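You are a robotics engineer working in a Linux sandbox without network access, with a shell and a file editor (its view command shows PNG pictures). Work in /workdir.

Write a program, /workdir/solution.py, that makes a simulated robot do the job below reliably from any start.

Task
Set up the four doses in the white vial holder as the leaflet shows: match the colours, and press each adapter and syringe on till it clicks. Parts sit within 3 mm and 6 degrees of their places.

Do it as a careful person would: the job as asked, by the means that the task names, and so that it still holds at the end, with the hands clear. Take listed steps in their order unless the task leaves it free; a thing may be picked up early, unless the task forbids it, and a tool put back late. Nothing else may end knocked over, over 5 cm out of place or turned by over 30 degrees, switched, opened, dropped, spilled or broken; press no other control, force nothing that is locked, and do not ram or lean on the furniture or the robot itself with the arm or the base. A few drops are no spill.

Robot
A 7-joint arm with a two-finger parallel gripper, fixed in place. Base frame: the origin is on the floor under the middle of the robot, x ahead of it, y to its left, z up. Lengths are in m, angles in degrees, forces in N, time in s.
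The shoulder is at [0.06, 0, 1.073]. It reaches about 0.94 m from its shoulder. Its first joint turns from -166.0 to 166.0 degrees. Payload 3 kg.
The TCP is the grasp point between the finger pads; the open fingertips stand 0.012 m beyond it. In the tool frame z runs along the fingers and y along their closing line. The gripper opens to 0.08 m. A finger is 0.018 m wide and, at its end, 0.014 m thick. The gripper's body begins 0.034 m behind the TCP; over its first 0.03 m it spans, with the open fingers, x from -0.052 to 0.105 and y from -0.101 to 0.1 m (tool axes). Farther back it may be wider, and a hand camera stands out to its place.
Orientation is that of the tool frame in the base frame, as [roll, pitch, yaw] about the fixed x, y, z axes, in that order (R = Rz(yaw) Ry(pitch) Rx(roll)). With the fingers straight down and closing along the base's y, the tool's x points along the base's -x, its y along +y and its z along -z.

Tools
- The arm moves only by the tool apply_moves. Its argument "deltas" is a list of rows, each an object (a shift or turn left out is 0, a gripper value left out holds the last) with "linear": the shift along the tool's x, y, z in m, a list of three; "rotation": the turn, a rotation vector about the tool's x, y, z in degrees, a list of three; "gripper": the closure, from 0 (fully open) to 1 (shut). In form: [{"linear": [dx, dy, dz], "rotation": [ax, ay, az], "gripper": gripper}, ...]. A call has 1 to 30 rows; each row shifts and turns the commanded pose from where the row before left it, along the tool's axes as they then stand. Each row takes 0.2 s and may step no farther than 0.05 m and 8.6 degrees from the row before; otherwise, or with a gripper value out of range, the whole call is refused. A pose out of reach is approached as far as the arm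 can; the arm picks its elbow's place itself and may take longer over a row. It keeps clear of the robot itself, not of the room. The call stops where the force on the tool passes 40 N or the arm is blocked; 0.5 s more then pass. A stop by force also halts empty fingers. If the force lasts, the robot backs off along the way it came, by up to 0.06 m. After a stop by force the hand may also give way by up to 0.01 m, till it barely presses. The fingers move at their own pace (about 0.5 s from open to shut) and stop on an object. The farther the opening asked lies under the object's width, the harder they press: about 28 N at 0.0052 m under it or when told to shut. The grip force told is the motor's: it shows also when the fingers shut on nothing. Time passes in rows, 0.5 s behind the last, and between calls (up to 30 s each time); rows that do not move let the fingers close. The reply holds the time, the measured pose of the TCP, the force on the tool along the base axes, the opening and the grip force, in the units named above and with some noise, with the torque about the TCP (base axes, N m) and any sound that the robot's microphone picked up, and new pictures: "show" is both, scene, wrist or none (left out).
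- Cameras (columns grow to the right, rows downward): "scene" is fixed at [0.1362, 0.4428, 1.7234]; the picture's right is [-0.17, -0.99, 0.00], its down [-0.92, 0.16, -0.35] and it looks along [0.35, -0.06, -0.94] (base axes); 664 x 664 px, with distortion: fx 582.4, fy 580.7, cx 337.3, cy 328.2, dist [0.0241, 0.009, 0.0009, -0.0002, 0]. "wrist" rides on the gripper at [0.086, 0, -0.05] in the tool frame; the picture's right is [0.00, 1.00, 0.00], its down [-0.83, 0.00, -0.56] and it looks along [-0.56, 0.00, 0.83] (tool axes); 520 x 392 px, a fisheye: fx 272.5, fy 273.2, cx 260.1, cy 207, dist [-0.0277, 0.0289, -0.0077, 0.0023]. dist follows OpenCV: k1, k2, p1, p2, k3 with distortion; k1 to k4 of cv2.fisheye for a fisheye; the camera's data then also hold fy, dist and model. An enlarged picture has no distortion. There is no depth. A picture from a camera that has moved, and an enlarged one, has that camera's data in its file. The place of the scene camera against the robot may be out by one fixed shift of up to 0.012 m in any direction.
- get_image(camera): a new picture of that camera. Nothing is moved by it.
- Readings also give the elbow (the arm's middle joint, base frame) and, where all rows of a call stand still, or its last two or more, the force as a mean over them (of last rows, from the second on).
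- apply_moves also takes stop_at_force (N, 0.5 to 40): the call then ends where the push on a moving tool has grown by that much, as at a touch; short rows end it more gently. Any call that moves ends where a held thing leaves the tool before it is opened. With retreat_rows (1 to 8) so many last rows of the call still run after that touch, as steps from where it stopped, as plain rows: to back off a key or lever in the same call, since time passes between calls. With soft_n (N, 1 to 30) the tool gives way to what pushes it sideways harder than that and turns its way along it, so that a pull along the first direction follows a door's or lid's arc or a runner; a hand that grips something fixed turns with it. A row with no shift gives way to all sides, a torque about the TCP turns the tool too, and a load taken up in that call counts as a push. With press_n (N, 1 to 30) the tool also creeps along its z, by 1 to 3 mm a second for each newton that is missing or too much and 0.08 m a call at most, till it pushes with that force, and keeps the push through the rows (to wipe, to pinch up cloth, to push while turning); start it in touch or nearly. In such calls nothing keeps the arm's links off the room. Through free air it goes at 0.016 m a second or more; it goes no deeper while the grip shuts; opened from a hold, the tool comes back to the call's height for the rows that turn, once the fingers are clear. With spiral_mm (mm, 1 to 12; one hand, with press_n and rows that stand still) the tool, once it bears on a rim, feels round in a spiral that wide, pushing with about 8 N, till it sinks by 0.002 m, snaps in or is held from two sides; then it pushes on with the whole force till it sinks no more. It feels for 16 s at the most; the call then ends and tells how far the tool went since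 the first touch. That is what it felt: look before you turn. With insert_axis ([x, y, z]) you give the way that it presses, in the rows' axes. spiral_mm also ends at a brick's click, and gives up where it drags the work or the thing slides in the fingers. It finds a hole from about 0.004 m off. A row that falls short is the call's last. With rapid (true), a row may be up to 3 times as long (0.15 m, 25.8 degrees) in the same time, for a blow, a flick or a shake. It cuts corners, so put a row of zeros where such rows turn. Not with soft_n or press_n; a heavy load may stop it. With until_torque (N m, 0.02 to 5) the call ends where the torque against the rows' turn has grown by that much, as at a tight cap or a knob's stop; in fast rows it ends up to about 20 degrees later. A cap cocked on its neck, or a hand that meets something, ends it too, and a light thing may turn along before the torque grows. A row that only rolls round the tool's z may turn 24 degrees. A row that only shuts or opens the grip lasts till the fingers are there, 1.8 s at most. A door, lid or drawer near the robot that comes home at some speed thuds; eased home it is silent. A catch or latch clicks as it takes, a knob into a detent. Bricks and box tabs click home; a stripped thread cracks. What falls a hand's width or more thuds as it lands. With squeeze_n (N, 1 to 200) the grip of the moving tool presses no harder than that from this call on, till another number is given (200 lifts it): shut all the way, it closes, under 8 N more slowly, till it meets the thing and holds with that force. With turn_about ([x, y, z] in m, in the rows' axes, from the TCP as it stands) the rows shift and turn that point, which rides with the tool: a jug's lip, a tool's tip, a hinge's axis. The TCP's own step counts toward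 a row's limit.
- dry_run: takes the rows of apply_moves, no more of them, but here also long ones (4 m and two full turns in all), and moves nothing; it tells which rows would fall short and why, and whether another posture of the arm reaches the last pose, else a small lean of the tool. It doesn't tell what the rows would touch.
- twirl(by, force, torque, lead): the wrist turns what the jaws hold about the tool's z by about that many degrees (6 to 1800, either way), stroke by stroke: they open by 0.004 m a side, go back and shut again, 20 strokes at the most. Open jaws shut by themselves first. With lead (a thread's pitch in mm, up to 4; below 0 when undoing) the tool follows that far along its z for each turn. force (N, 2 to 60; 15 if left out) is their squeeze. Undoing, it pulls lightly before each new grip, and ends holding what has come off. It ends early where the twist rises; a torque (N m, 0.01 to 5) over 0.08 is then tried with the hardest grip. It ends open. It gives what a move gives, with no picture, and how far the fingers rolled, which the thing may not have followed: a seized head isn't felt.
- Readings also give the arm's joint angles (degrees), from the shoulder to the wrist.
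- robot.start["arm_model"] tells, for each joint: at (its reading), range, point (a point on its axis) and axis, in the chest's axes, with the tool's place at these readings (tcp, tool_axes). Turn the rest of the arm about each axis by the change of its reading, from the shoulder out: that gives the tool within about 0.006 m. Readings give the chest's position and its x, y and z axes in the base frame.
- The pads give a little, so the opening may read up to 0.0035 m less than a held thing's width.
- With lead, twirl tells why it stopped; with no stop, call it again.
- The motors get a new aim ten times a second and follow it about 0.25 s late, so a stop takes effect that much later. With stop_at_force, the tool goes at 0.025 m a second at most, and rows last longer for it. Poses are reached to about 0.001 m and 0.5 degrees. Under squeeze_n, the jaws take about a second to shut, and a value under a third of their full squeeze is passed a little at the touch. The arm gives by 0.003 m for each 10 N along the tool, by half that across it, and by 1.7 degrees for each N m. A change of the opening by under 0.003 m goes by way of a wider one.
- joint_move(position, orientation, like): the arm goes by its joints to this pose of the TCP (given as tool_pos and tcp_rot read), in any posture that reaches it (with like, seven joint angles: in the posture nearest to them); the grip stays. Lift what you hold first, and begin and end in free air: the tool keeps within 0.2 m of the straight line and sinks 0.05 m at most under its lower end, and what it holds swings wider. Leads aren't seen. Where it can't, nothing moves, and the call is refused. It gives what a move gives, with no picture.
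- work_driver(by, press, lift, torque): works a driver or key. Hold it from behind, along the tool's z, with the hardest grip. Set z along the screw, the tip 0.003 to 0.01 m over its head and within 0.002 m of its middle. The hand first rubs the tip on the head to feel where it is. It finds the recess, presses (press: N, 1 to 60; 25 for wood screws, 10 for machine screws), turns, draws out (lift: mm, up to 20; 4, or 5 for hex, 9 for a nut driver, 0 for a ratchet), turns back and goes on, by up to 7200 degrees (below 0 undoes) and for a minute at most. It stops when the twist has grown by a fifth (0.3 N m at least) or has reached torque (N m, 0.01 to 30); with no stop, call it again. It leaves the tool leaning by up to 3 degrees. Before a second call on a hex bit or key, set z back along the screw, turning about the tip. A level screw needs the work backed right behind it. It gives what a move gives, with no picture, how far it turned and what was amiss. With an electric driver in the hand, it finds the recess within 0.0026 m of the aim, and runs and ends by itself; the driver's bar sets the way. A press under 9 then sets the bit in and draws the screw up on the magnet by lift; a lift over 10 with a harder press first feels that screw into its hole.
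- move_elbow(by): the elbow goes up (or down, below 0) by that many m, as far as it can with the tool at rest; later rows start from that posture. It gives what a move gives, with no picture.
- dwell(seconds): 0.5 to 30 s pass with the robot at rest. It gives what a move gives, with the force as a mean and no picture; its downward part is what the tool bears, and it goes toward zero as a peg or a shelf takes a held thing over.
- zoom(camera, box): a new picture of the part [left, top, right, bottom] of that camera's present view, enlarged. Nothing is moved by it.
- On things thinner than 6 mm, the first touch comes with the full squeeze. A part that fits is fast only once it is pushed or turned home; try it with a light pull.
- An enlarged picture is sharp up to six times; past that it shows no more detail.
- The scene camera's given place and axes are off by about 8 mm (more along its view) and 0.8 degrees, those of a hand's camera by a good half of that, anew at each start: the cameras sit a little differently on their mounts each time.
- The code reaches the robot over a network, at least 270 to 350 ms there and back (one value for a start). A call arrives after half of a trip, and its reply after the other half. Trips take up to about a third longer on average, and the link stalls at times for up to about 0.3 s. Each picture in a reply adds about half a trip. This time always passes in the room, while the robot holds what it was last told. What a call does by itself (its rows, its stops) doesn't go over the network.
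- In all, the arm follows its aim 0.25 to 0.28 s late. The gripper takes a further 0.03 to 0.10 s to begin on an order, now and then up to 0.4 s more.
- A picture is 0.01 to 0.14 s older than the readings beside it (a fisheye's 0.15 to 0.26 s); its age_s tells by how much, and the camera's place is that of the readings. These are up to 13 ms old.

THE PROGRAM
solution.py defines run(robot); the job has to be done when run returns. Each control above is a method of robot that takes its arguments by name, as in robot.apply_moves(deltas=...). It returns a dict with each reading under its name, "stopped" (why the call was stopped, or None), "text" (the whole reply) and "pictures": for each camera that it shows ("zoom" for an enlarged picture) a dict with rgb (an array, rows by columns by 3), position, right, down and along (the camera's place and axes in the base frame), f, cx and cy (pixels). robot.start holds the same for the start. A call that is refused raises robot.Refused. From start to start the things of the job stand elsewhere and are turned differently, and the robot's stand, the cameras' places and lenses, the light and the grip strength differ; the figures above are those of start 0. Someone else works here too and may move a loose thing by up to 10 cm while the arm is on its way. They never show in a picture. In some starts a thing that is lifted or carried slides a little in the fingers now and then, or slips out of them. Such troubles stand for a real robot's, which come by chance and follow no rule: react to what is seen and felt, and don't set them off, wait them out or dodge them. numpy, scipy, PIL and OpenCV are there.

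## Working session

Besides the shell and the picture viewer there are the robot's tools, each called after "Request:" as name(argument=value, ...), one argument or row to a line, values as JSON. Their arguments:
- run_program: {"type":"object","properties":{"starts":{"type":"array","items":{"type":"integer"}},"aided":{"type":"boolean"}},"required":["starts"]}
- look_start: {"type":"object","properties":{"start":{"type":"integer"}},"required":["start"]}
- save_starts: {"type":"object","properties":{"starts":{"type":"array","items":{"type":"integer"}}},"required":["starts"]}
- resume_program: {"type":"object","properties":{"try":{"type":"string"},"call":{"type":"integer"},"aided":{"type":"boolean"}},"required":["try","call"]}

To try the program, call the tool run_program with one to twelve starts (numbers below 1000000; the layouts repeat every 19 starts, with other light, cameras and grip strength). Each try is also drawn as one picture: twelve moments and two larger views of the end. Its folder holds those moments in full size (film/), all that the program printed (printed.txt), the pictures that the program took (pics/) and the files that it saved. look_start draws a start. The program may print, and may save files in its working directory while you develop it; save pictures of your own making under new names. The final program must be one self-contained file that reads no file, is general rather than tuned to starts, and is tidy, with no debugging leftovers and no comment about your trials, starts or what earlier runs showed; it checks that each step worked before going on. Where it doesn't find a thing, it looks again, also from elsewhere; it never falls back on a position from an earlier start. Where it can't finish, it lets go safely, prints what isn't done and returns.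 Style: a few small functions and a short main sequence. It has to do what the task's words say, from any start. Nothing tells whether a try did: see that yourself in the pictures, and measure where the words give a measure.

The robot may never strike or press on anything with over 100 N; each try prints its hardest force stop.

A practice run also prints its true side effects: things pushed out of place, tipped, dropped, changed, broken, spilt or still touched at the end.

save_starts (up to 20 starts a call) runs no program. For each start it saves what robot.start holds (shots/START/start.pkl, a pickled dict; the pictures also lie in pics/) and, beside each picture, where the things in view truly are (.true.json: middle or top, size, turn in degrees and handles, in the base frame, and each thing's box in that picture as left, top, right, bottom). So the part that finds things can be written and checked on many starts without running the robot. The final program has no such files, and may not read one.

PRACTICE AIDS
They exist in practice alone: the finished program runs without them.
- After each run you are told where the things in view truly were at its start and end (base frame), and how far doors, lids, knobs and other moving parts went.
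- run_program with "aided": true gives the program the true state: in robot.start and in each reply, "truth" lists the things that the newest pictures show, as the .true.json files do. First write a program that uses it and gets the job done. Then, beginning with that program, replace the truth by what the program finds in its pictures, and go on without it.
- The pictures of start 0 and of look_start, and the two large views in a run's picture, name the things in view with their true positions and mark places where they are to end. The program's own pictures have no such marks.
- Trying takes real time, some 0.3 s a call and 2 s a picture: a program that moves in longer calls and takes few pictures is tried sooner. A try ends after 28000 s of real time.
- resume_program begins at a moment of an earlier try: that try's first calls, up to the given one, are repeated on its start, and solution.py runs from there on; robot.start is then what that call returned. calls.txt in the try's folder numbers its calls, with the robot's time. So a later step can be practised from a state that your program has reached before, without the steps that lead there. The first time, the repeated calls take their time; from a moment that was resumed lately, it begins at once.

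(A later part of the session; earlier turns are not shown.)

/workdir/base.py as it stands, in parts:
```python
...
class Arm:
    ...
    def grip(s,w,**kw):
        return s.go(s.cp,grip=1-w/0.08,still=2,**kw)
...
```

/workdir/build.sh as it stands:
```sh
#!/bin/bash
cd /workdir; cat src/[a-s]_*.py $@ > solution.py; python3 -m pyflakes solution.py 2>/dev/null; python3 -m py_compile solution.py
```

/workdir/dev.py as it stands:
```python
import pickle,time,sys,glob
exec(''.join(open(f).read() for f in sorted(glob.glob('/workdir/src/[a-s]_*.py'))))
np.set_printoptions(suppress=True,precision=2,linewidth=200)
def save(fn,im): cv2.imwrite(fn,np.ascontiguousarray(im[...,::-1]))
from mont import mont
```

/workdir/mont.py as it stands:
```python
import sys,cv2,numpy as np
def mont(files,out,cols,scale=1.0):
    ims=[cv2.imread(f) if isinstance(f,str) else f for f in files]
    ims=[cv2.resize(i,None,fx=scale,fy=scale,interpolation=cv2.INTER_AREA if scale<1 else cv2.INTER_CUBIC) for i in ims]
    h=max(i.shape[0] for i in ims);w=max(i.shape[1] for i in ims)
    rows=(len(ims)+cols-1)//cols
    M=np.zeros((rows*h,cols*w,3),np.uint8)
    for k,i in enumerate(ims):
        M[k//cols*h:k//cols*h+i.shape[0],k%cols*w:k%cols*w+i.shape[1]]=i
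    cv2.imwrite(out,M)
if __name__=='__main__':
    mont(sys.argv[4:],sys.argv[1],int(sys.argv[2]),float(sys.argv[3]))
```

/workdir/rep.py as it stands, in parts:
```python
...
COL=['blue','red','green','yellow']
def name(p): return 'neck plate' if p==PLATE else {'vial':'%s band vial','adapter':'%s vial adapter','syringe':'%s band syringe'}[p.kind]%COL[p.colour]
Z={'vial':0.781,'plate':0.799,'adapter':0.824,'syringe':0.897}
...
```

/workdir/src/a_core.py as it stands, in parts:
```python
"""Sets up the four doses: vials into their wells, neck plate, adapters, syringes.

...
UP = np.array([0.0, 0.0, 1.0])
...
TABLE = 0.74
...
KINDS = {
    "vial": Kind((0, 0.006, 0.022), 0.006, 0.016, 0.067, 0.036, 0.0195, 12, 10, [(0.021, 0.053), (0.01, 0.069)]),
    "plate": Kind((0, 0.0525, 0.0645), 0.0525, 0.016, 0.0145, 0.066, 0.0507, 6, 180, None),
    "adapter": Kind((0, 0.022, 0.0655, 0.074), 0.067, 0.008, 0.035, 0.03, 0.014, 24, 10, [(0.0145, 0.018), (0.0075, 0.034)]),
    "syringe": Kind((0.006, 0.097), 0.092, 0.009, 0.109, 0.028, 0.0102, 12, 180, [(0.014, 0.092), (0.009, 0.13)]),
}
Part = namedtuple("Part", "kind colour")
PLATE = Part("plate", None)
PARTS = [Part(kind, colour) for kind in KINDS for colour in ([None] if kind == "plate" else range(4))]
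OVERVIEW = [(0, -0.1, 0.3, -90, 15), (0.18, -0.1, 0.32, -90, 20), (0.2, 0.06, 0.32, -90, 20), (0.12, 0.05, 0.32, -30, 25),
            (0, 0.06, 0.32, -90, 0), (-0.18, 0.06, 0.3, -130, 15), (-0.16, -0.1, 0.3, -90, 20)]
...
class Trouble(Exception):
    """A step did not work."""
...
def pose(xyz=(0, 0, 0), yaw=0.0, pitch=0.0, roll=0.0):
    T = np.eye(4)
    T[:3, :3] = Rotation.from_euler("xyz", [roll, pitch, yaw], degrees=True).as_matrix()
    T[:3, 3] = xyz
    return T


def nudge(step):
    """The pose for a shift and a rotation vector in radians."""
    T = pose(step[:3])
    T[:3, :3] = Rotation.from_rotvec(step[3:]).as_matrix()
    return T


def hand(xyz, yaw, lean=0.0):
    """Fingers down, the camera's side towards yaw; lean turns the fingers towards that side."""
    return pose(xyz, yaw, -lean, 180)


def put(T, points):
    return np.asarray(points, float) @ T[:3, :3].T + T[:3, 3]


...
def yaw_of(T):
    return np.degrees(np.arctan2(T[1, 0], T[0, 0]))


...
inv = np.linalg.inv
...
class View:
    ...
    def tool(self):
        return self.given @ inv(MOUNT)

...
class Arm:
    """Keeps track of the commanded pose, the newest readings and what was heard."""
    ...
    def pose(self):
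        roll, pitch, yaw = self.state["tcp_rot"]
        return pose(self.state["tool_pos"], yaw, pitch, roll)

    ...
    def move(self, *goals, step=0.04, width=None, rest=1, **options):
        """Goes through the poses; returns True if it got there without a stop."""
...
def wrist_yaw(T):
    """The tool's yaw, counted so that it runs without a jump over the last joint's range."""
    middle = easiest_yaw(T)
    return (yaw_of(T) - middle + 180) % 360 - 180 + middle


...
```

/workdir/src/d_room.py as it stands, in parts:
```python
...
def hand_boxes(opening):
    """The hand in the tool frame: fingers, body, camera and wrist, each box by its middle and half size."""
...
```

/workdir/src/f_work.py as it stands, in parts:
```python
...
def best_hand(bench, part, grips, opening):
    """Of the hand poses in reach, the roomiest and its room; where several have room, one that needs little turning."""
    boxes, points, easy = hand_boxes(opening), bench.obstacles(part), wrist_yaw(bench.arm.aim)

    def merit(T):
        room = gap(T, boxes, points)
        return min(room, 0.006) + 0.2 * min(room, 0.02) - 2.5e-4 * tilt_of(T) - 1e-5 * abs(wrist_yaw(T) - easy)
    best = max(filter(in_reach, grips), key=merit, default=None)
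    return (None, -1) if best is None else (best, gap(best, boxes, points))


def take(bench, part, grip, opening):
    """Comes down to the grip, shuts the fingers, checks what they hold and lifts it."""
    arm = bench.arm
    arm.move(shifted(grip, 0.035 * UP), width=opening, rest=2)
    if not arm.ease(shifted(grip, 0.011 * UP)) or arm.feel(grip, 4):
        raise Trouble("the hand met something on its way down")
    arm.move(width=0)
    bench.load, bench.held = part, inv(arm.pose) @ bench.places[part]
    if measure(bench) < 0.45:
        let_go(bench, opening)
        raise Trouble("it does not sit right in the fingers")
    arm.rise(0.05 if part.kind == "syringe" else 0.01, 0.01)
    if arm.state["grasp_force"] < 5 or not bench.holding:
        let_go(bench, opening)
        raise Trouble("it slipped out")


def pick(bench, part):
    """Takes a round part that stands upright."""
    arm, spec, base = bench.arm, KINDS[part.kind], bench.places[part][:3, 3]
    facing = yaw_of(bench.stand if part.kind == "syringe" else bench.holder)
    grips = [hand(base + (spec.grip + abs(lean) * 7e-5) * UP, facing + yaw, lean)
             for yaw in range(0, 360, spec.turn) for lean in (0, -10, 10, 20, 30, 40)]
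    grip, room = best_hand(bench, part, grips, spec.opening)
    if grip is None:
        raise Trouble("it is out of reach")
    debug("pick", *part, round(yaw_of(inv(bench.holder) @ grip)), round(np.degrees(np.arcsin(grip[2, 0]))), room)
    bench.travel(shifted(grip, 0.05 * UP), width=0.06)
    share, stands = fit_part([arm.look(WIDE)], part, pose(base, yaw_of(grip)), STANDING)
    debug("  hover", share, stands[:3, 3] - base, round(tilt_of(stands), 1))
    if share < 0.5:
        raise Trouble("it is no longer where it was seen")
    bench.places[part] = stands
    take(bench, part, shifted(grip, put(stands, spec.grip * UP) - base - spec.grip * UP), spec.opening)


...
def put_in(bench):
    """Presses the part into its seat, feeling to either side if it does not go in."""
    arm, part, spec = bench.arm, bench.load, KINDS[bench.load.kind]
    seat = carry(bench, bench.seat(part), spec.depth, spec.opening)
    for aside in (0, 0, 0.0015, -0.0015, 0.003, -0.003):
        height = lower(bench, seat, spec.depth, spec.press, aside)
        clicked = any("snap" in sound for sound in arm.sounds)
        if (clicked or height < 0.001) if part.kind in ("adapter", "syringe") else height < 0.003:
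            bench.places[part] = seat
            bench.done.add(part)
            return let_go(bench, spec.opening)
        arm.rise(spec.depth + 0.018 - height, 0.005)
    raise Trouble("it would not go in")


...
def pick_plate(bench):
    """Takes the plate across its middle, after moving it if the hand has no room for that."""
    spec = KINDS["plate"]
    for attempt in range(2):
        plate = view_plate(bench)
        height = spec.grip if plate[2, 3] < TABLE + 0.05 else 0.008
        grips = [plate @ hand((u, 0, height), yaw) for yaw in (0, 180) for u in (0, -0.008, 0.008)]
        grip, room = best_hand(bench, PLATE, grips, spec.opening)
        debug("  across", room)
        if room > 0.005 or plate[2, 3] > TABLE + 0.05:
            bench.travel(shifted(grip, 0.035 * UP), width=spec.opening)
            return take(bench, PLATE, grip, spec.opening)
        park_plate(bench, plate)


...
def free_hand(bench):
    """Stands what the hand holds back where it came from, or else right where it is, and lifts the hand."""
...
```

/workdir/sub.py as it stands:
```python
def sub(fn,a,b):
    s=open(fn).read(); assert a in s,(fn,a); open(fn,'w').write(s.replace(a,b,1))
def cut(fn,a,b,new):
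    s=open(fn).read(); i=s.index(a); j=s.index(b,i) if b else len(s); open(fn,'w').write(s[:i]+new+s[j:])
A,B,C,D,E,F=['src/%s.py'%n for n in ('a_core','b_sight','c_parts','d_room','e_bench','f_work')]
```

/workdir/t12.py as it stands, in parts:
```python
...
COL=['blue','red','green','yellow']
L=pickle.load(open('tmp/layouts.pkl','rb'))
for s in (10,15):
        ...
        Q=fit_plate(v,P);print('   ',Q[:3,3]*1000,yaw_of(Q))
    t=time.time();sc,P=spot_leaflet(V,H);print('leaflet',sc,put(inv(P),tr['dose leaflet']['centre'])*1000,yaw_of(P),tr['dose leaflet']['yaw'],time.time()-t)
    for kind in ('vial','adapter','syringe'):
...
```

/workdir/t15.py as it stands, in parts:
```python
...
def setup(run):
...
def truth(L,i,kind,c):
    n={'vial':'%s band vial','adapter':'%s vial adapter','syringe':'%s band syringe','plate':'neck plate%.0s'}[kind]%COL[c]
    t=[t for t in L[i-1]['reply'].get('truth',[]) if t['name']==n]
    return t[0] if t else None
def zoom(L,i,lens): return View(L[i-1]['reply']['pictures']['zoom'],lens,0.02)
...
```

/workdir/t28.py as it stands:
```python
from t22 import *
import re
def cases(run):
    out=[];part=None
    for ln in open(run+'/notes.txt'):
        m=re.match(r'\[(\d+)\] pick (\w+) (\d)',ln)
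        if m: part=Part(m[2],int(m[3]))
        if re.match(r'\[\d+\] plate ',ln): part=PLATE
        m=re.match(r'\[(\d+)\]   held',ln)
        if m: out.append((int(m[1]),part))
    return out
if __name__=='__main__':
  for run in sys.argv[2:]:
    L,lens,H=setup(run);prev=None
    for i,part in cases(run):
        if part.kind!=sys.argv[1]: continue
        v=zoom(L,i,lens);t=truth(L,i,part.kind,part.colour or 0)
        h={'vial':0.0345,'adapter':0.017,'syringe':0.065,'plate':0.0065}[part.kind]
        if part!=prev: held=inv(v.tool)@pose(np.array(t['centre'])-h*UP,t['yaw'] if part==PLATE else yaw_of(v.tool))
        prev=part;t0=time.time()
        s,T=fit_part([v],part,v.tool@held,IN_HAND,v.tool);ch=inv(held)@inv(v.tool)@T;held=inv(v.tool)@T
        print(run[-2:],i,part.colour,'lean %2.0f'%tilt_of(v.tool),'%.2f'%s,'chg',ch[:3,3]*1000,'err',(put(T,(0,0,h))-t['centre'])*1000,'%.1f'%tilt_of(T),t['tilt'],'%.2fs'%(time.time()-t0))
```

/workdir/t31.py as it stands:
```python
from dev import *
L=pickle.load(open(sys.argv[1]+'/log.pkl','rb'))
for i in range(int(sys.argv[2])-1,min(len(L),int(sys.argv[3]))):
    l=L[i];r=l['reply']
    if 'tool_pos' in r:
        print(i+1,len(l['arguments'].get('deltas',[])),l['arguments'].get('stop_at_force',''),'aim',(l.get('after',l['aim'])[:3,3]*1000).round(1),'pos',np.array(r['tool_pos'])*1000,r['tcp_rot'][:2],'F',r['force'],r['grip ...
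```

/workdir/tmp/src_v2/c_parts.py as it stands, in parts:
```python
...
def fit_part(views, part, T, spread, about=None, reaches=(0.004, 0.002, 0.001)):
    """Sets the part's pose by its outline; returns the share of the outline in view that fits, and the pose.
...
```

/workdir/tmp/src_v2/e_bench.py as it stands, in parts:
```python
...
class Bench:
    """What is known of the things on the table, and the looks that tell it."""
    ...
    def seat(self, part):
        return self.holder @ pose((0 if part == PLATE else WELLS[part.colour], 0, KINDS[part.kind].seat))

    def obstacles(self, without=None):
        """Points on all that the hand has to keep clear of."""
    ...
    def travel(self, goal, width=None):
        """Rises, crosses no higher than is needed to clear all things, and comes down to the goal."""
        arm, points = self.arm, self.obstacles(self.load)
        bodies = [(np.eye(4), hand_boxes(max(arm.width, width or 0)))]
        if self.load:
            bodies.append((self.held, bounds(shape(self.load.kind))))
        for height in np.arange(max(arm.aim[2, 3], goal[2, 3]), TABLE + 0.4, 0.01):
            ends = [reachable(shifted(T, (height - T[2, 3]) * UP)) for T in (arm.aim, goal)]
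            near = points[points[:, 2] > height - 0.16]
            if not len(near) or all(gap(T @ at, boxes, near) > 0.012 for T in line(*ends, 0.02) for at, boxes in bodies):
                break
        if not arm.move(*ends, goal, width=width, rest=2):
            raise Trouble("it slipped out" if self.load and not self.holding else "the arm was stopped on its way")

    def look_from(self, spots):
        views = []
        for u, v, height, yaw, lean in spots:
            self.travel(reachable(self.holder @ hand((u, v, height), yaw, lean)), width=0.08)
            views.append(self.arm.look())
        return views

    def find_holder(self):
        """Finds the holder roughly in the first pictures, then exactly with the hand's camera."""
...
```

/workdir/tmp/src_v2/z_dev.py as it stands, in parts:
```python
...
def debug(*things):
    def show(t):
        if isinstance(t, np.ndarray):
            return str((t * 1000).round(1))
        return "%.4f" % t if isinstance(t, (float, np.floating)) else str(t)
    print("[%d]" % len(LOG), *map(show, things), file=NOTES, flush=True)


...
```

View /workdir/tmp/m.png

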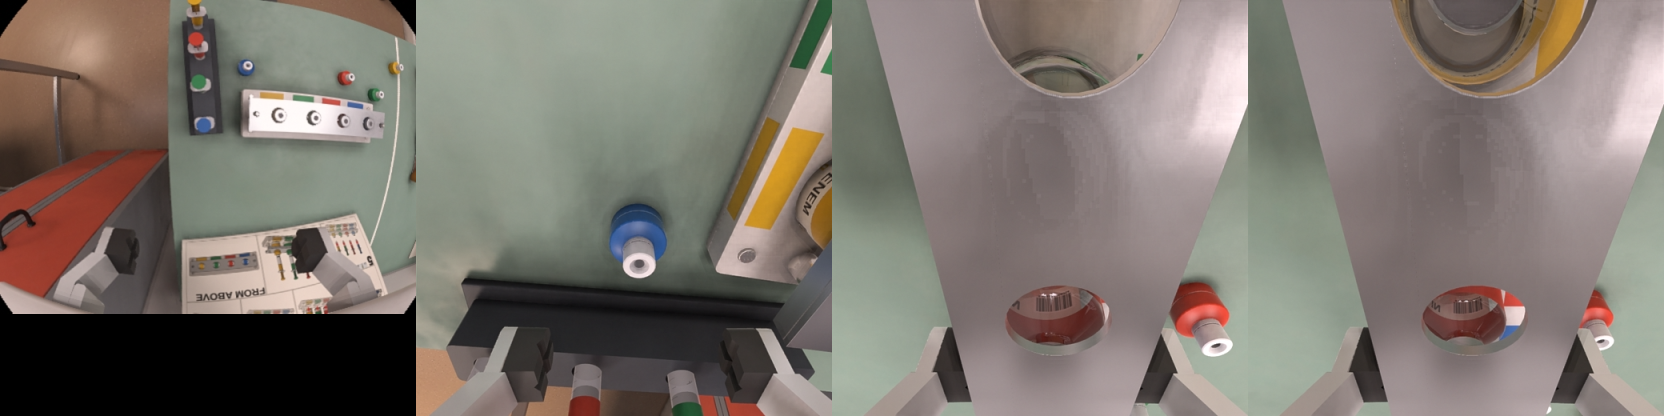

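```bash
cd /workdir; cat > t33.py <<'E'
from dev import *
import types
COL=['blue','red','green','yellow']
def name(p): return 'neck plate' if p==PLATE else {'vial':'%s band vial','adapter':'%s vial adapter','syringe':'%s band syringe'}[p.kind]%COL[p.colour]
LAY=pickle.load(open('tmp/layouts.pkl','rb'))
def bench_of(k):
    H,t=LAY[k];b=Bench(types.SimpleNamespace(aim=H@hand((0,0,0.2),-90)));b.holder=H
    for p in PARTS:
        if name(p) in t: b.places[p]=pose((*t[name(p)]['centre'][:2],TABLE+KINDS[p.kind].rests[0]),t[name(p)]['yaw'])
    row=[T[:3,3] for p,T in b.places.items() if p.kind=='syringe'];al=np.linalg.svd(row-np.mean(row,0))[2][0]
    b.stand=pose((*np.mean(row,0)[:2],TABLE),np.degrees(np.arctan2(al[0],-al[1])))
    if 'dose leaflet' in t:
        l=t['dose leaflet'];b.leaflet=pose((*l['centre'][:2],TABLE),l['yaw'])@pose((0,-0.048,0))
    return b
if __name__=='__main__':
  for k in LAY:
    b=bench_of(k);out=[]
    for p in PARTS[:9]:
        if p!=PLATE and p in b.places:
            spec=KINDS[p.kind];base=b.places[p][:3,3]
            def room(step,leans,up=0):
                g,r=best_hand(b,p,[hand(base+(spec.grip+up+abs(l)*7e-5)*UP,yaw_of(b.holder)+y,l) for y in range(0,360,step) for l in leans],spec.opening)
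                return (round(r*1000,1),round(yaw_of(inv(b.holder)@g)),round(np.degrees(np.arcsin(g[2,0])))) if g is not None else (-99,)
            r=room(10,(0,-10,10,20,30,40))
            if r[0]<5: out.append((p.kind,p.colour,(put(inv(b.holder),base)[:2]*1000).round(),r,room(5,(0,-10,-20,10,20,30,40,50)),room(5,(0,-10,10,20,30,40),0.005)))
        b.places[p]=b.seat(p)
    print(k,b.leaflet is not None and (put(inv(b.holder),b.leaflet[:3,3])*1000).round()[:2]);[print('   ',*o) for o in out]
E
python t33.py | sed 's/np.float64//g'
```

```text
0 False
1 False
    adapter 2 [-120.  -50.] ((2.9), -90, -10) ((2.9), -90, -10) ((7.8), -90, -10)
2 False
3 False
4 False
5 False
6 False
7 False
8 [-58. 272.]
9 [ -9. 289.]
    adapter 3 [ 121. -100.] ((4.8), -120, 0) ((14.3), -115, -10) ((8.5), -125, 0)
10 [ -3. 295.]
11 False
    adapter 1 [ 16. -57.] ((4.7), -90, 0) ((4.7), -90, 0) ((7.5), -90, 0)
12 False
13 [  4. 216.]
14 False
    adapter 0 [152. -87.] ((0.6), 170, 0) ((0.6), 170, 0) ((2.1), 170, 0)
15 [ 19. 243.]
16 False
17 [-99. 249.]
18 False
```

```bash
cd /workdir; for r in runs/019_*; do echo -n "$r: "; grep -v stock $r/notes.txt | sed -n '/\] plate 0/,/pick adapter/p' | grep -E "held|pressed|again" | awk '{ if ($2=="held") printf "%s ", $4; else if ($2=="again") printf "(again) "; else {printf "P%s ", $0 ~ /\[/ ? substr($0,index($0,"pressed")+8,16) : ""} }'; echo; done
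```

```text
runs/019_start12: 0.6900 0.6900 0.6900 P[-0.4  0.1  0.4] 0.8500 0.8300 0.7900 P[-0.1  0.4 -0.2] 
runs/019_start14: 0.6800 0.6500 0.6700 P[-2.1  0.5  0.2] (again) 0.5400 (again) 0.8200 0.7000 P[0.2 0.3 4.4] 0. 0.8100 0.6700 P[-0.1  0.2 -0.3] 
runs/019_start16: 0.7100 0.6900 0.6500 P[0.1 0.2 0.5] 0. 0.8000 0.9200 0.8300 P[ 0.1  1.1 10.6] 0.9700 0.7000 P[ 0.4  0.  -0.5] 
runs/019_start17: 0.6700 0.6400 0.6900 P[-0.8 -0.4 -0. ] 0.8700 0.8000 0.6700 P[0.4 0.  2.7] 0. 
runs/019_start18: 0.8900 0.7900 0.8500 P[-0.2 -0.6 10.5] 0.8000 0.6900 P[-0.8 -0.1 -0.3] 
runs/019_start30: 0.6300 0.6700 0.6800 P[-1.1  0.1  0.4] 0.8200 0.8700 0.6800 P[ 0.5  0.1 -0.3] 
runs/019_start31: 0.7000 0.6700 0.6700 P[-0.   0.1  0.4] 0.8600 0.8300 0.9200 P[-0.2  0.3  9. ] 0.8700 0.7700 P[-0.4  0.2 -0.1] 
runs/019_start32: 0.7400 0.6500 0.6800 P[-0.8 -0.1 -0.1] 0.8800 0.7500 0.7500 P[-0.1  0.7 -0.6] 
```

```bash
cd /workdir; cat > t34.py <<'E'
from t28 import *
for run in sys.argv[1:]:
    L,lens,H=setup(run);notes=open(run+'/notes.txt').read().splitlines();on=False;out=[]
    for ln in notes:
        if re.match(r'\[\d+\] plate ',ln): on=True
        if 'pick adapter' in ln: on=False
        m=re.match(r'\[(\d+)\]   pressed \[(.*?)\]',ln)
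        if on and m:
            i=int(m[1]);v=zoom(L,i,lens);t=truth(L,i,'plate',0)
            if t['centre'][2]>0.8105 and abs(put(inv(H),t['centre'])[0])>0.02: continue
            r=L[i-2]['reply'];T=H@pose((0,0,t['centre'][2]-0.7465),180*(abs(yaw_of(inv(H)@v.tool))>90))
            s,P=fit_part([v],PLATE,T,[0.003,0.002,0.002,0.01,0.02,0.02])
            y=lambda T:(yaw_of(inv(H)@T)+90)%180-90
            print(run[-8:],i,m[2],'| grip z %.1f'%(put(inv(P),v.tool[:3,3])[2]*1000),'truth',put(inv(H),t['centre'])*1000,'fit %.2f'%s,'yaw %.2f tool %.2f'%(y(P),y(v.tool)),'F',np.array(r['force'])@H[:3,:3],'M',np.array(r['moment'])@H[:3,:3])
E
python t34.py runs/018_start{5,7,8,10} runs/019_start{14,16,17,18,31,32}
```

```text
8_start5 138 0.1 0.1 0.1 | grip z 15.9 truth [ 0.27 -0.07 59.  ] fit 0.78 yaw -0.02 tool -0.14 F [-0.14 -0.42 -1.4 ] M [-0.    0.03  0.03]
8_start7 138  1.1 -0.  -0.5 | grip z 16.6 truth [ 0.88  0.04 59.  ] fit 0.77 yaw 0.07 tool 0.24 F [-0.07 -1.34  0.8 ] M [ 0.05 -0.26 -0.14]
8_start8 118 -0.   0.6 -0.6 | grip z 16.6 truth [-0.25  0.57 59.  ] fit 0.69 yaw 0.09 tool -0.17 F [ 0.8 -0.4 -0. ] M [-0.01 -0.16 -0.07]
_start10 138  0.1  0.1 -0.3 | grip z 14.9 truth [ 0.34  0.04 59.  ] fit 0.72 yaw 0.03 tool 0.22 F [ 0.42 -0.71  1.  ] M [-0.02 -0.15 -0.16]
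_start14 145 0.2 0.3 4.4 | grip z 7.1 truth [-0.13  0.66 64.  ] fit 0.73 yaw -0.27 tool -0.29 F [-0.57  0.14 -1.6 ] M [ 0.02 -0.01 -0.01]
_start14 152 -0.1  0.2 -0.3 | grip z 7.0 truth [-0.13  0.66 59.  ] fit 0.69 yaw -0.01 tool -0.17 F [-1.63 -0.78  1.2 ] M [0.01 0.07 0.08]
_start16 138  0.1  1.1 10.6 | grip z 8.5 truth [-0.35  1.25 70.  ] fit 0.85 yaw -0.19 tool -0.33 F [-0.35 -0.78 -1.  ] M [-0.01  0.01  0.  ]
_start16 145  0.4  0.  -0.5 | grip z 8.7 truth [-0.35 -0.16 59.  ] fit 0.68 yaw -0.27 tool -0.34 F [ 3.61 -1.49  1.6 ] M [ 0.06 -0.    0.05]
_start17 138 0.4 0.  2.7 | grip z 7.8 truth [ 0.13 -0.11 62.  ] fit 0.67 yaw 0.04 tool -0.19 F [-0.14  1.27 -0.2 ] M [-0.01 -0.05  0.03]
_start18 141 -0.2 -0.6 10.5 | grip z 13.9 truth [-0.19 -1.46 70.  ] fit 0.84 yaw -0.25 tool -0.04 F [ 0.    1.27 -0.6 ] M [-0.01 -0.06 -0.1 ]
_start18 148 -0.8 -0.1 -0.3 | grip z 14.0 truth [-0.19 -0.05 59.  ] fit 0.68 yaw 0.03 tool 0.21 F [-0.07 -1.06  1.2 ] M [-0.03  0.   -0.02]
_start31 138 -0.2  0.3  9.  | grip z 7.7 truth [-0.61  0.93 68.  ] fit 0.92 yaw 0.08 tool 0.08 F [ 0.35 -0.35 -2.2 ] M [-0.04 -0.01 -0.11]
_start31 145 -0.4  0.2 -0.1 | grip z 7.9 truth [-0.61  0.93 59.  ] fit 0.77 yaw -0.09 tool -0.06 F [ 0.64 -1.2  -0.6 ] M [-0.01  0.11 -0.04]
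_start32 138 -0.1  0.7 -0.6 | grip z 8.1 truth [ 0.56 -0.08 59.  ] fit 0.76 yaw 0.06 tool 0.04 F [-0.42 -0.71  1.1 ] M [ 0.04 -0.02 -0.03]
```

```bash
cd /workdir; cat > e2.py <<'E'
from sub import *
sub(A,'0.0145, 0.066, 0.0507, 6, 180','0.0145, 0.066, 0.0507, 10, 180')
sub(F,'else 0.008\n','else 0.011\n')
sub(F,'''    bench.load, bench.held = part, inv(arm.pose) @ bench.places[part]
''','''    held = inv(arm.pose) @ bench.places[part]
    squared_by_pads = nudge([0, 0, 0, *np.cross(held[:3, 2], held[:3, 2] * [1, 0, 1])])
    bench.load, bench.held = part, squared_by_pads @ held
''')
sub(F,'''facing + yaw, lean)
             for yaw in range(0, 360, spec.turn) for lean in (0, -10, 10, 20, 30, 40)]''','''facing + yaw, lean) @ pose(roll=roll)
             for yaw in range(0, 360, spec.turn) for lean in (0, -10, 10, 20, 30, 40) for roll in (0, -8, 8)]''')
sub(F,'''round(np.degrees(np.arcsin(grip[2, 0]))), room)''','''round(np.degrees(np.arcsin(grip[2, 0]))), round(np.degrees(np.arcsin(grip[2, 1]))), room)''')
sub(F,'''    boxes, points, easy = hand_boxes(opening), bench.obstacles(part), wrist_yaw(bench.arm.aim)
''','''    boxes, points, easy = hand_boxes(opening), bench.obstacles(part), wrist_yaw(bench.arm.aim)
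    points = points[np.linalg.norm((points - grips[0][:3, 3])[:, :2], axis=1) < 0.3]
''')
sub(F,'else height < 0.003:','else height < 0.002:')
sub(E,'''        if not arm.move(*ends, goal, width=width, rest=2):
            raise Trouble("it slipped out" if self.load and not self.holding else "the arm was stopped on its way")
''','''        arrived = arm.move(*ends, goal, width=width, rest=2)
        if self.load and not self.holding:
            raise Trouble("it slipped out")
        if not arrived:
            raise Trouble("the arm was stopped on its way")
''')
E
python e2.py
cat > src/y_drop.py <<'E'


DROP = []
real_call = Arm.call


def dropping_call(self, control, **arguments):
    rows = arguments.get("deltas", [])
    if DROP and len(rows) > 4 and rows[-2] == {} and self.state["grasp_force"] > 10:
        k = int(DROP.pop() * (len(rows) - 3))
        rows = rows[:k + 2]
        rows[k] = dict(rows[k], gripper=1 - (self.width + 0.012) / 0.08)
        real_call(self, control, deltas=rows)
        reply = real_call(self, control, deltas=[{"gripper": 1}])
        reply["stopped"] = "dropped for practice"
        return reply
    return real_call(self, control, **arguments)


Arm.call = dropping_call
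E
cat > src/y_exp.py <<'E'


def run(robot):
    bench = Bench(Arm(robot))
    bench.find_holder()
    rng = np.random.default_rng(int(bench.holder[0, 3] * 1e6))
    for part in [Part("vial", 0), Part("vial", 1), Part("adapter", 0), Part("adapter", 1), Part("syringe", 0), Part("syringe", 2)]:
        try:
            pick(bench, part)
            DROP.append(rng.uniform(0.05, 0.75))
            debug("DROP", *part, DROP[0])
            put_in(bench)
        except Trouble as trouble:
            debug("TROUBLE", *part, trouble)
            bench.places.pop(part)
            free_hand(bench)
    bench.look_from(OVERVIEW)
E
./build.sh src/y_drop.py src/y_exp.py src/z_dev.py; python -c "import solution"
```

```text
(no output)
```

Request:
run_program(
  starts=[0,3,8,13],
  aided=true,
)

```text
start 0: the program ran to its end; ended at 230 s after 106 calls; force stops 0; side effects: none; picture: runs/020_start0/film.png
truly, at the start (base frame, m): neck plate middle [0.534, 0.578, 0.746], turned -44.0 degrees; blue band vial middle [0.343, 0.455, 0.775], turned -144.0 degrees; red band vial middle [0.198, 0.53, 0.775], turned -67.0 degrees; green band vial middle [0.389, 0.726, 0.775], turned -62.0 degrees; yellow band vial middle [0.278, 0.63, 0.775], turned -23.0 degrees; blue vial adapter middle [0.355, 0.345, 0.757], turned -53.0 degrees; blue band syringe middle [0.682, 0.402, 0.811], turned -51.0 degrees; red vial adapter middle [0.306, 0.529, 0.757], turned 39.0 degrees; red band syringe middle [0.597, 0.332, 0.811], turned -51.0 degrees; green vial adapter middle [0.43, 0.264, 0.757], turned 114.0 degrees; green band syringe middle [0.64, 0.367, 0.811], turned -51.0 degrees; yellow vial adapter middle [0.502, 0.145, 0.757], turned 25.0 degrees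; yellow band syringe middle [0.551, 0.297, 0.811], turned -51.0 degrees
truly, at the end (base frame, m): neck plate middle [0.534, 0.578, 0.746], turned -44.0 degrees; blue band vial middle [0.295, 0.424, 0.775], turned -143.0 degrees; red band vial middle [0.268, 0.521, 0.775], turned -68.0 degrees; green band vial middle [0.389, 0.726, 0.775], turned -62.0 degrees; yellow band vial middle [0.278, 0.63, 0.775], turned -23.0 degrees; blue vial adapter middle [0.429, 0.496, 0.765], turned -93.0 degrees; blue band syringe middle [0.404, 0.524, 0.77], turned -77.0 degrees; red vial adapter middle [0.306, 0.53, 0.757], turned 39.0 degrees; red band syringe middle [0.436, 0.415, 0.833], turned -49.0 degrees; green vial adapter middle [0.43, 0.264, 0.757], turned 114.0 degrees; green band syringe middle [0.472, 0.458, 0.833], turned -59.0 degrees; yellow vial adapter middle [0.502, 0.145, 0.757], turned 25.0 degrees; yellow band syringe middle [0.4, 0.373, 0.833], turned -2.0 degrees; syringe stand middle [0.451, 0.435, 0.782], turned -39.0 degrees; red tape gun middle [0.168, 0.732, 0.769], turned 55.0 degrees
truly, parts that move: left spill locker door turns from 0 (shut) to 105 (open) degrees: 0 at the start, 0 to 0 on the way, 0 at the end; brown ward carton right bottom flap turns from 90 (shut) to 0 (open) degrees: -0 at the start, -0 to -0 on the way, -0 at the end; brown ward carton right wall turns from 90 (shut) to 0 (open) degrees: 2 at the start, 2 to 2 on the way, 2 at the end

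start 3: the program ran to its end; ended at 229 s after 106 calls; force stops 0; side effects: none; picture: runs/020_start3/film.png
truly, at the start (base frame, m): neck plate middle [0.46, 0.521, 0.746], turned -28.0 degrees; blue band vial middle [0.294, 0.405, 0.775], turned 176.0 degrees; red band vial middle [0.144, 0.425, 0.775], turned -141.0 degrees; green band vial middle [0.221, 0.651, 0.775], turned 131.0 degrees; yellow band vial middle [0.146, 0.584, 0.775], turned 109.0 degrees; blue vial adapter middle [0.215, 0.465, 0.757], turned -80.0 degrees; blue band syringe middle [0.56, 0.322, 0.811], turned -45.0 degrees; red vial adapter middle [0.291, 0.26, 0.757], turned 121.0 degrees; red band syringe middle [0.483, 0.243, 0.811], turned -45.0 degrees; green vial adapter middle [0.303, 0.614, 0.757], turned 120.0 degrees; green band syringe middle [0.522, 0.283, 0.811], turned -45.0 degrees; yellow vial adapter middle [0.173, 0.354, 0.757], turned 31.0 degrees; yellow band syringe middle [0.441, 0.203, 0.811], turned -45.0 degrees; syringe stand middle [0.501, 0.263, 0.76], turned -45.0 degrees
truly, at the end (base frame, m): neck plate middle [0.46, 0.521, 0.746], turned -28.0 degrees; blue band vial middle [0.234, 0.376, 0.761], turned 125.0 degrees; red band vial middle [0.226, 0.438, 0.775], turned -134.0 degrees; green band vial middle [0.221, 0.651, 0.775], turned 131.0 degrees; yellow band vial middle [0.146, 0.584, 0.775], turned 109.0 degrees; blue vial adapter middle [0.145, 0.489, 0.757], turned -132.0 degrees; blue band syringe middle [0.445, 0.367, 0.77], turned -60.0 degrees; red vial adapter middle [0.305, 0.308, 0.757], turned 123.0 degrees; red band syringe middle [0.475, 0.234, 0.811], turned -52.0 degrees; green vial adapter middle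 [0.303, 0.614, 0.757], turned 120.0 degrees; green band syringe middle [0.496, 0.379, 0.749], turned -173.0 degrees; yellow vial adapter middle [0.173, 0.354, 0.757], turned 31.0 degrees; yellow band syringe middle [0.431, 0.267, 0.751], turned 110.0 degrees; red tape gun middle [0.062, 0.696, 0.769], turned 55.0 degrees
truly, parts that move: left spill locker door turns from 0 (shut) to 105 (open) degrees: 0 at the start, 0 to 0 on the way, 0 at the end

start 8: the program ran to its end; ended at 221 s after 106 calls; force stops 0; side effects: dk red adapter on the floor; picture: runs/020_start8/film.png
truly, at the start (base frame, m): neck plate middle [0.583, 0.14, 0.746], turned -70.0 degrees; blue band vial middle [0.295, 0.272, 0.775], turned -154.0 degrees; red band vial middle [0.44, 0.319, 0.775], turned -13.0 degrees; green band vial middle [0.387, 0.184, 0.775], turned -40.0 degrees; yellow band vial middle [0.303, 0.138, 0.775], turned -29.0 degrees; blue vial adapter middle [0.361, 0.033, 0.757], turned 13.0 degrees; blue band syringe middle [0.583, -0.166, 0.811], turned -94.0 degrees; red vial adapter middle [0.306, -0.113, 0.757], turned 84.0 degrees; red band syringe middle [0.473, -0.159, 0.811], turned -94.0 degrees; green vial adapter middle [0.361, -0.033, 0.757], turned -39.0 degrees; green band syringe middle [0.529, -0.163, 0.811], turned -94.0 degrees; yellow vial adapter middle [0.278, 0.019, 0.757], turned 24.0 degrees; yellow band syringe middle [0.416, -0.154, 0.811], turned -94.0 degrees; red tape gun middle [0.436, 0.449, 0.769], turned 10.0 degrees; dose leaflet middle [0.775, 0.121, 0.873], turned -92.0 degrees
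truly, at the end (base frame, m): neck plate middle [0.583, 0.14, 0.746], turned -70.0 degrees; blue band vial middle [0.299, 0.273, 0.775], turned -154.0 degrees; red band vial middle [0.44, 0.318, 0.775], turned -13.0 degrees; green band vial middle [0.387, 0.184, 0.775], turned -40.0 degrees; yellow band vial middle [0.303, 0.138, 0.775], turned -29.0 degrees; blue vial adapter middle [0.325, 0.048, 0.757], turned 25.0 degrees; blue band syringe middle [0.625, 0.113, 0.76], turned -54.0 degrees; red band syringe middle [0.41, -0.012, 0.833], turned -94.0 degrees; green vial adapter middle [0.363, -0.074, 0.757], turned -44.0 degrees; green band syringe middle [0.466, -0.016, 0.833], turned -109.0 degrees; yellow vial adapter middle [0.278, 0.019, 0.757], turned 24.0 degrees; yellow band syringe middle [0.356, -0.01, 0.833], turned -96.0 degrees; syringe stand middle [0.44, -0.016, 0.782], turned -95.0 degrees; red tape gun middle [0.436, 0.449, 0.769], turned 10.0 degrees
truly, parts that move: left spill locker door turns from 0 (shut) to 105 (open) degrees: 0 at the start, 0 to 0 on the way, 0 at the end; brown ward carton right bottom flap turns from 90 (shut) to 0 (open) degrees: -0 at the start, -0 to -0 on the way, -0 at the end; brown ward carton right wall turns from 90 (shut) to 0 (open) degrees: 2 at the start, 2 to 2 on the way, 2 at the end

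start 13: the program crashed; ended at 174 s after 78 calls; force stops 1, the hardest at 40 N; side effects: dk red adapter on the floor; dk blue syringe is still touched; picture: runs/020_start13/film.png
truly, at the start (base frame, m): neck plate middle [0.428, 0.452, 0.746], turned -43.0 degrees; blue band vial middle [0.116, 0.476, 0.775], turned 68.0 degrees; red band vial middle [0.073, 0.417, 0.775], turned 145.0 degrees; green band vial middle [0.263, 0.597, 0.775], turned 19.0 degrees; yellow band vial middle [0.188, 0.316, 0.775], turned 132.0 degrees; blue vial adapter middle [0.147, 0.396, 0.757], turned -102.0 degrees; blue band syringe middle [0.56, 0.288, 0.811], turned -39.0 degrees; red vial adapter middle [0.373, 0.242, 0.757], turned -42.0 degrees; red band syringe middle [0.491, 0.201, 0.811], turned -39.0 degrees; green vial adapter middle [0.333, 0.303, 0.757], turned -178.0 degrees; green band syringe middle [0.527, 0.245, 0.811], turned -39.0 degrees; yellow vial adapter middle [0.292, 0.166, 0.757], turned -85.0 degrees; yellow band syringe middle [0.455, 0.157, 0.811], turned -39.0 degrees; syringe stand middle [0.507, 0.223, 0.76], turned -39.0 degrees; dose leaflet middle [0.556, 0.558, 0.873], turned -47.0 degrees
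truly, at the end (base frame, m): neck plate middle [0.428, 0.452, 0.746], turned -43.0 degrees; blue band vial middle [0.177, 0.434, 0.775], turned 69.0 degrees; red band vial middle [0.074, 0.417, 0.775], turned 148.0 degrees; green band vial middle [0.263, 0.597, 0.775], turned 19.0 degrees; yellow band vial middle [0.188, 0.316, 0.775], turned 132.0 degrees; blue vial adapter middle [0.186, 0.365, 0.757], turned 39.0 degrees; blue band syringe middle [0.49, 0.319, 0.911], turned -47.0 degrees; red band syringe middle [0.485, 0.194, 0.811], turned -50.0 degrees; green vial adapter middle [0.333, 0.303, 0.757], turned -178.0 degrees; green band syringe middle [0.522, 0.241, 0.811], turned -29.0 degrees; yellow vial adapter middle [0.292, 0.166, 0.757], turned -85.0 degrees; yellow band syringe middle [0.452, 0.215, 0.751], turned -41.0 degrees; syringe stand middle [0.503, 0.219, 0.76], turned -35.0 degrees; dose leaflet middle [0.556, 0.558, 0.873], turned -47.0 degrees; left spill locker door middle [0.842, 0.156, 0.925], turned to 0.0 degrees (shut 0.0, open 105.0)
truly, parts that move: left spill locker door turns from 0 (shut) to 105 (open) degrees: 0 at the start, 0 to 0 on the way, 0 at the end; brown ward carton right wall turns from 90 (shut) to 0 (open) degrees: 2 at the start, 2 to 2 on the way, 2 at the end; brown ward carton right bottom flap turns from 90 (shut) to 0 (open) degrees: -0 at the start, -0 to -0 on the way, -0 at the end
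Traceback (most recent call last):
  File "solution.py", line 957, in run
    put_in(bench)
    ~~~~~~^^^^^^^
  File "solution.py", line 821, in put_in
    seat = carry(bench, bench.seat(part), spec.depth, spec.opening)
  File "solution.py", line 785, in carry
    bench.travel(shifted(goal, (depth + 0.018) * UP))
    ~~~~~~~~~~~~^^^^^^^^^^^^^^^^^^^^^^^^^^^^^^^^^^^^^
  File "solution.py", line 664, in travel
    raise Trouble("the arm was stopped on its way")
<run_path>.Trouble: the arm was stopped on its way

During handling of the above exception, another exception occurred:

Traceback (most recent call last):
  File "solution.py", line 1001, in run
    plain_run(robot)
    ~~~~~~~~~^^^^^^^
  File "solution.py", line 961, in run
    free_hand(bench)
    ~~~~~~~~~^^^^^^^
  File "solution.py", line 890, in free_hand
    set_down(bench, bench.places[bench.load], opening)
                    ~~~~~~~~~~~~^^^^^^^^^^^^
KeyError: Part(kind='syringe', colour=0)
```

```bash
cd /workdir; for s in 0 13; do grep -v stock runs/020_start$s/notes.txt | sed -n '/pick adapter 1/,$p' | cut -c1-130; done; python t31.py runs/020_start0 68 82
```

```text
[60] pick adapter 1 -90 0 0 0.0160
[62]   hover 0.7083 [ 1.   0.3 -0.1] 0.7000
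[69]   held 0.0143 0.7300 [ 0.3 -0.4 -0.2] tilt -1.1
[70] DROP adapter 1 0.1842
[70]   carry -90 0.0588
[71] STOP dropped for practice
[71] TROUBLE adapter 1 it slipped out
[72] pick syringe 0 -6 0 8 0.0049
[74]   hover 0.7708 [ 2.9 -0.2 -0.1] 0.4000
[81]   held 0.0106 0.7000 [ 1.   4.9 -0.3] tilt -1.0
[82] DROP syringe 0 0.6970
[82]   carry 0 0.1162
[83] STOP dropped for practice
[83] TROUBLE syringe 0 it slipped out
[84] pick syringe 2 -6 0 0 0.0064
[86]   hover 0.1458 [ 1.8 -2.4  0. ] 0.4000
[86] TROUBLE syringe 2 it is no longer where it was seen
[52] pick adapter 1 -60 0 0 0.0066
[54]   hover 0.9479 [ 0.3 -0.6  0.2] 0.8000
[61]   held 0.0138 0.9300 [-0.3  1.8  0. ] tilt -1.4
[62] DROP adapter 1 0.7064
[62]   carry -60 0.0642
[63] STOP dropped for practice
[63] HEARD thud
[63] TROUBLE adapter 1 it slipped out
[64] pick syringe 0 6 0 8 0.0071
[66]   hover 0.7917 [ 0.7  0.  -0.4] 0.3000
[73]   held 0.0106 0.6900 [0.2 3.8 0.8] tilt -0.5
[74] DROP syringe 0 0.2324
[74]   carry 0 0.1125
[75] STOP dropped for practice
[75] TROUBLE syringe 0 the arm was stopped on its way
68 1  aim [305.2 528.3 774.9] pos [304.8 528.7 774.6] [-179.9, 0.0] F [-0.5, -1.1, 0.0] 0.0143 27.6  
70 2  aim [305.2 528.3 784.9] pos [304.9 528.1 785.8] [-179.9, 0.1] F [-0.4, 0.3, 0.4] 0.0143 28.1  
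71 10  aim [304.2 527.1 868.1] pos [304.2 527.1 868.1] [-179.8, 0.0] F [-0.7, -0.6, 0.3] 0.0001 20.8 dropped for practice 
72 3  aim [304.2 527.1 908.1] pos [304.4 527.8 907.9] [-179.8, 0.0] F [-0.3, 0.5, -0.2] 0.0001 20.6  
73 16  aim [679.4 402.3 905. ] pos [679.1 403.2 904.9] [172.0, 0.0] F [-1.1, 0.2, 0.5] 0.06 0.1  
75 3  aim [683.  401.9 889.9] pos [683.1 402.9 889.7] [172.0, 0.0] F [0.2, 0.0, 0.5] 0.0278 0.1  
76 2 5 aim [683.  401.9 881.8] pos [683.2 402.  881.7] [172.0, 0.0] F [-0.5, -0.5, 0.4] 0.0278 0.0  
77 2 5 aim [683.  401.9 873.8] pos [682.6 401.9 874.1] [172.0, 0.0] F [0.0, -0.4, 0.4] 0.0278 0.1  
78 3 5 aim [683.  401.9 865.9] pos [683.  402.3 865.8] [172.1, 0.0] F [0.6, 0.6, 0.3] 0.0278 0.1  
79 5 4 aim [683.  401.9 854.9] pos [682.8 402.2 854.9] [172.0, 0.0] F [0.5, -0.3, -0.4] 0.0278 0.0  
80 1  aim [683.  401.9 854.9] pos [684.  403.1 856.1] [172.7, 0.0] F [1.7, 1.8, 0.1] 0.0106 28.8  
82 6  aim [683.  401.9 904.9] pos [683.1 401.8 905.4] [172.3, 0.1] F [-0.2, -0.4, -6.2] 0.0106 27.8  
```

View /workdir/runs/020_start0/film.png

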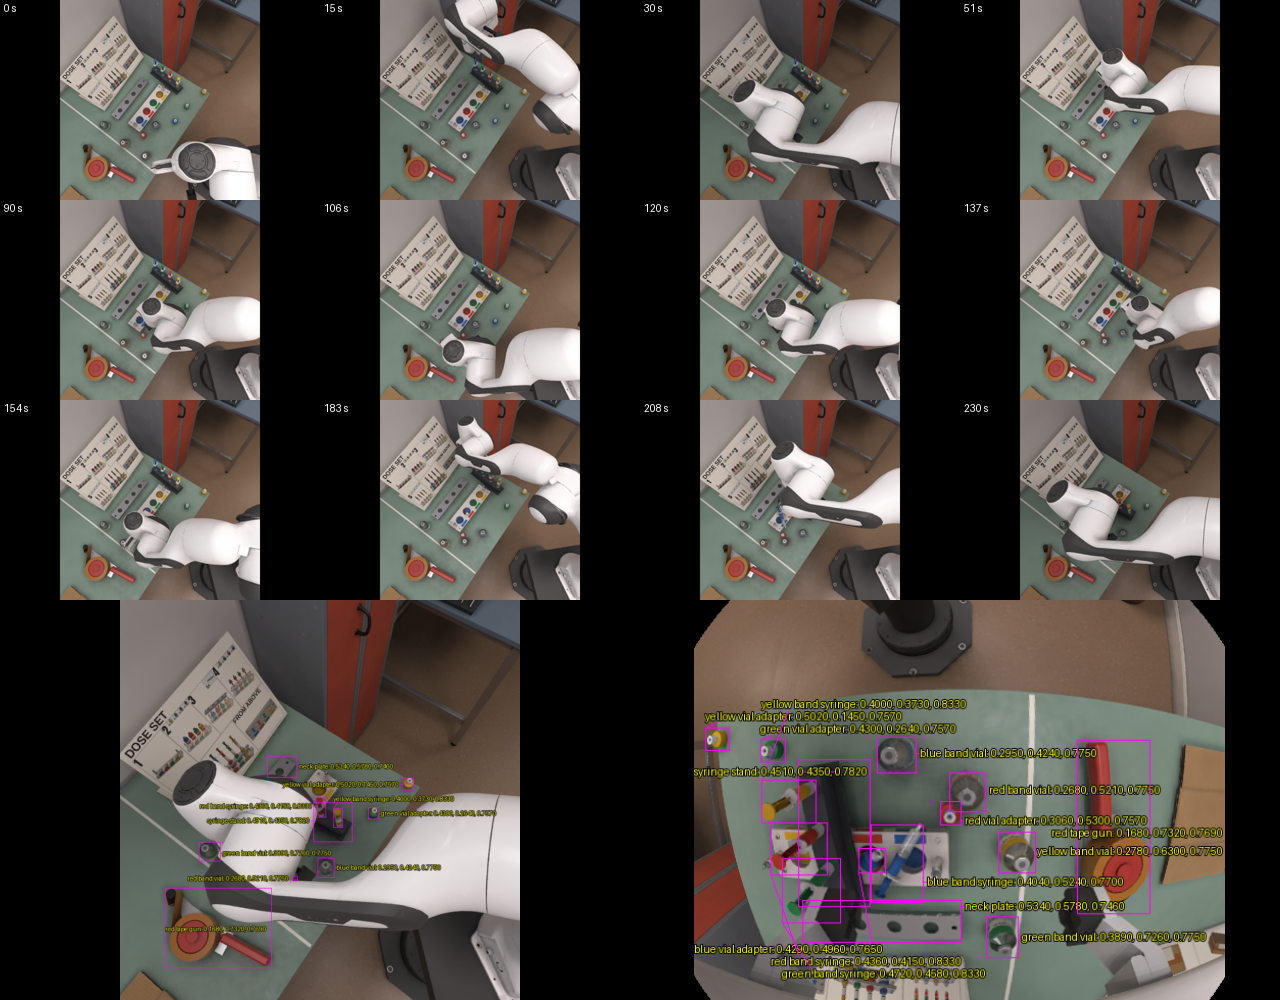

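```bash
cd /workdir; python - <<'E'
from t15 import *
ims=[]
for run,ks in(('runs/020_start3',(0,1,4,6)),):
    L=pickle.load(open(run+'/log.pkl','rb'));P=[l for l in L if l['control']=='get_image'][-7:]
    ims+=[P[k]['reply']['pictures']['wrist']['rgb'][...,::-1] for k in ks]
    print(L[-2]['reply'].keys())
    for t in P[0]['reply']['truth']:
        if t.get('tilt',0)>10: print(t)
mont(ims,'tmp/m.png',2,1.5)
E
```

```text
dict_keys(['stopped', 'text', 'time', 'tool_pos', 'tcp_rot', 'force', 'mean force', 'moment', 'grip_width', 'grasp_force', 'joint angles', 'elbow', "joints allow a turn about the tool's z of", 'chest position', 'chest axes', 'truth', 'pictures'])
{'name': 'blue band vial', 'centre': [0.234, 0.376, 0.761], 'size': [0.042, 0.042, 0.069], 'yaw': 125.0, 'tilt': 90, 'foot_top_z': [0.738, 0.784]}
{'name': 'blue band syringe', 'centre': [0.445, 0.367, 0.77], 'size': [0.028, 0.018, 0.13], 'yaw': -60.0, 'tilt': 90, 'foot_top_z': [0.755, 0.785]}
{'name': 'green band syringe', 'centre': [0.496, 0.379, 0.749], 'size': [0.028, 0.018, 0.13], 'yaw': -173.0, 'tilt': 90, 'foot_top_z': [0.739, 0.758]}
{'name': 'yellow band syringe', 'centre': [0.431, 0.267, 0.751], 'size': [0.028, 0.018, 0.13], 'yaw': 110.0, 'tilt': 87, 'foot_top_z': [0.736, 0.767]}
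```

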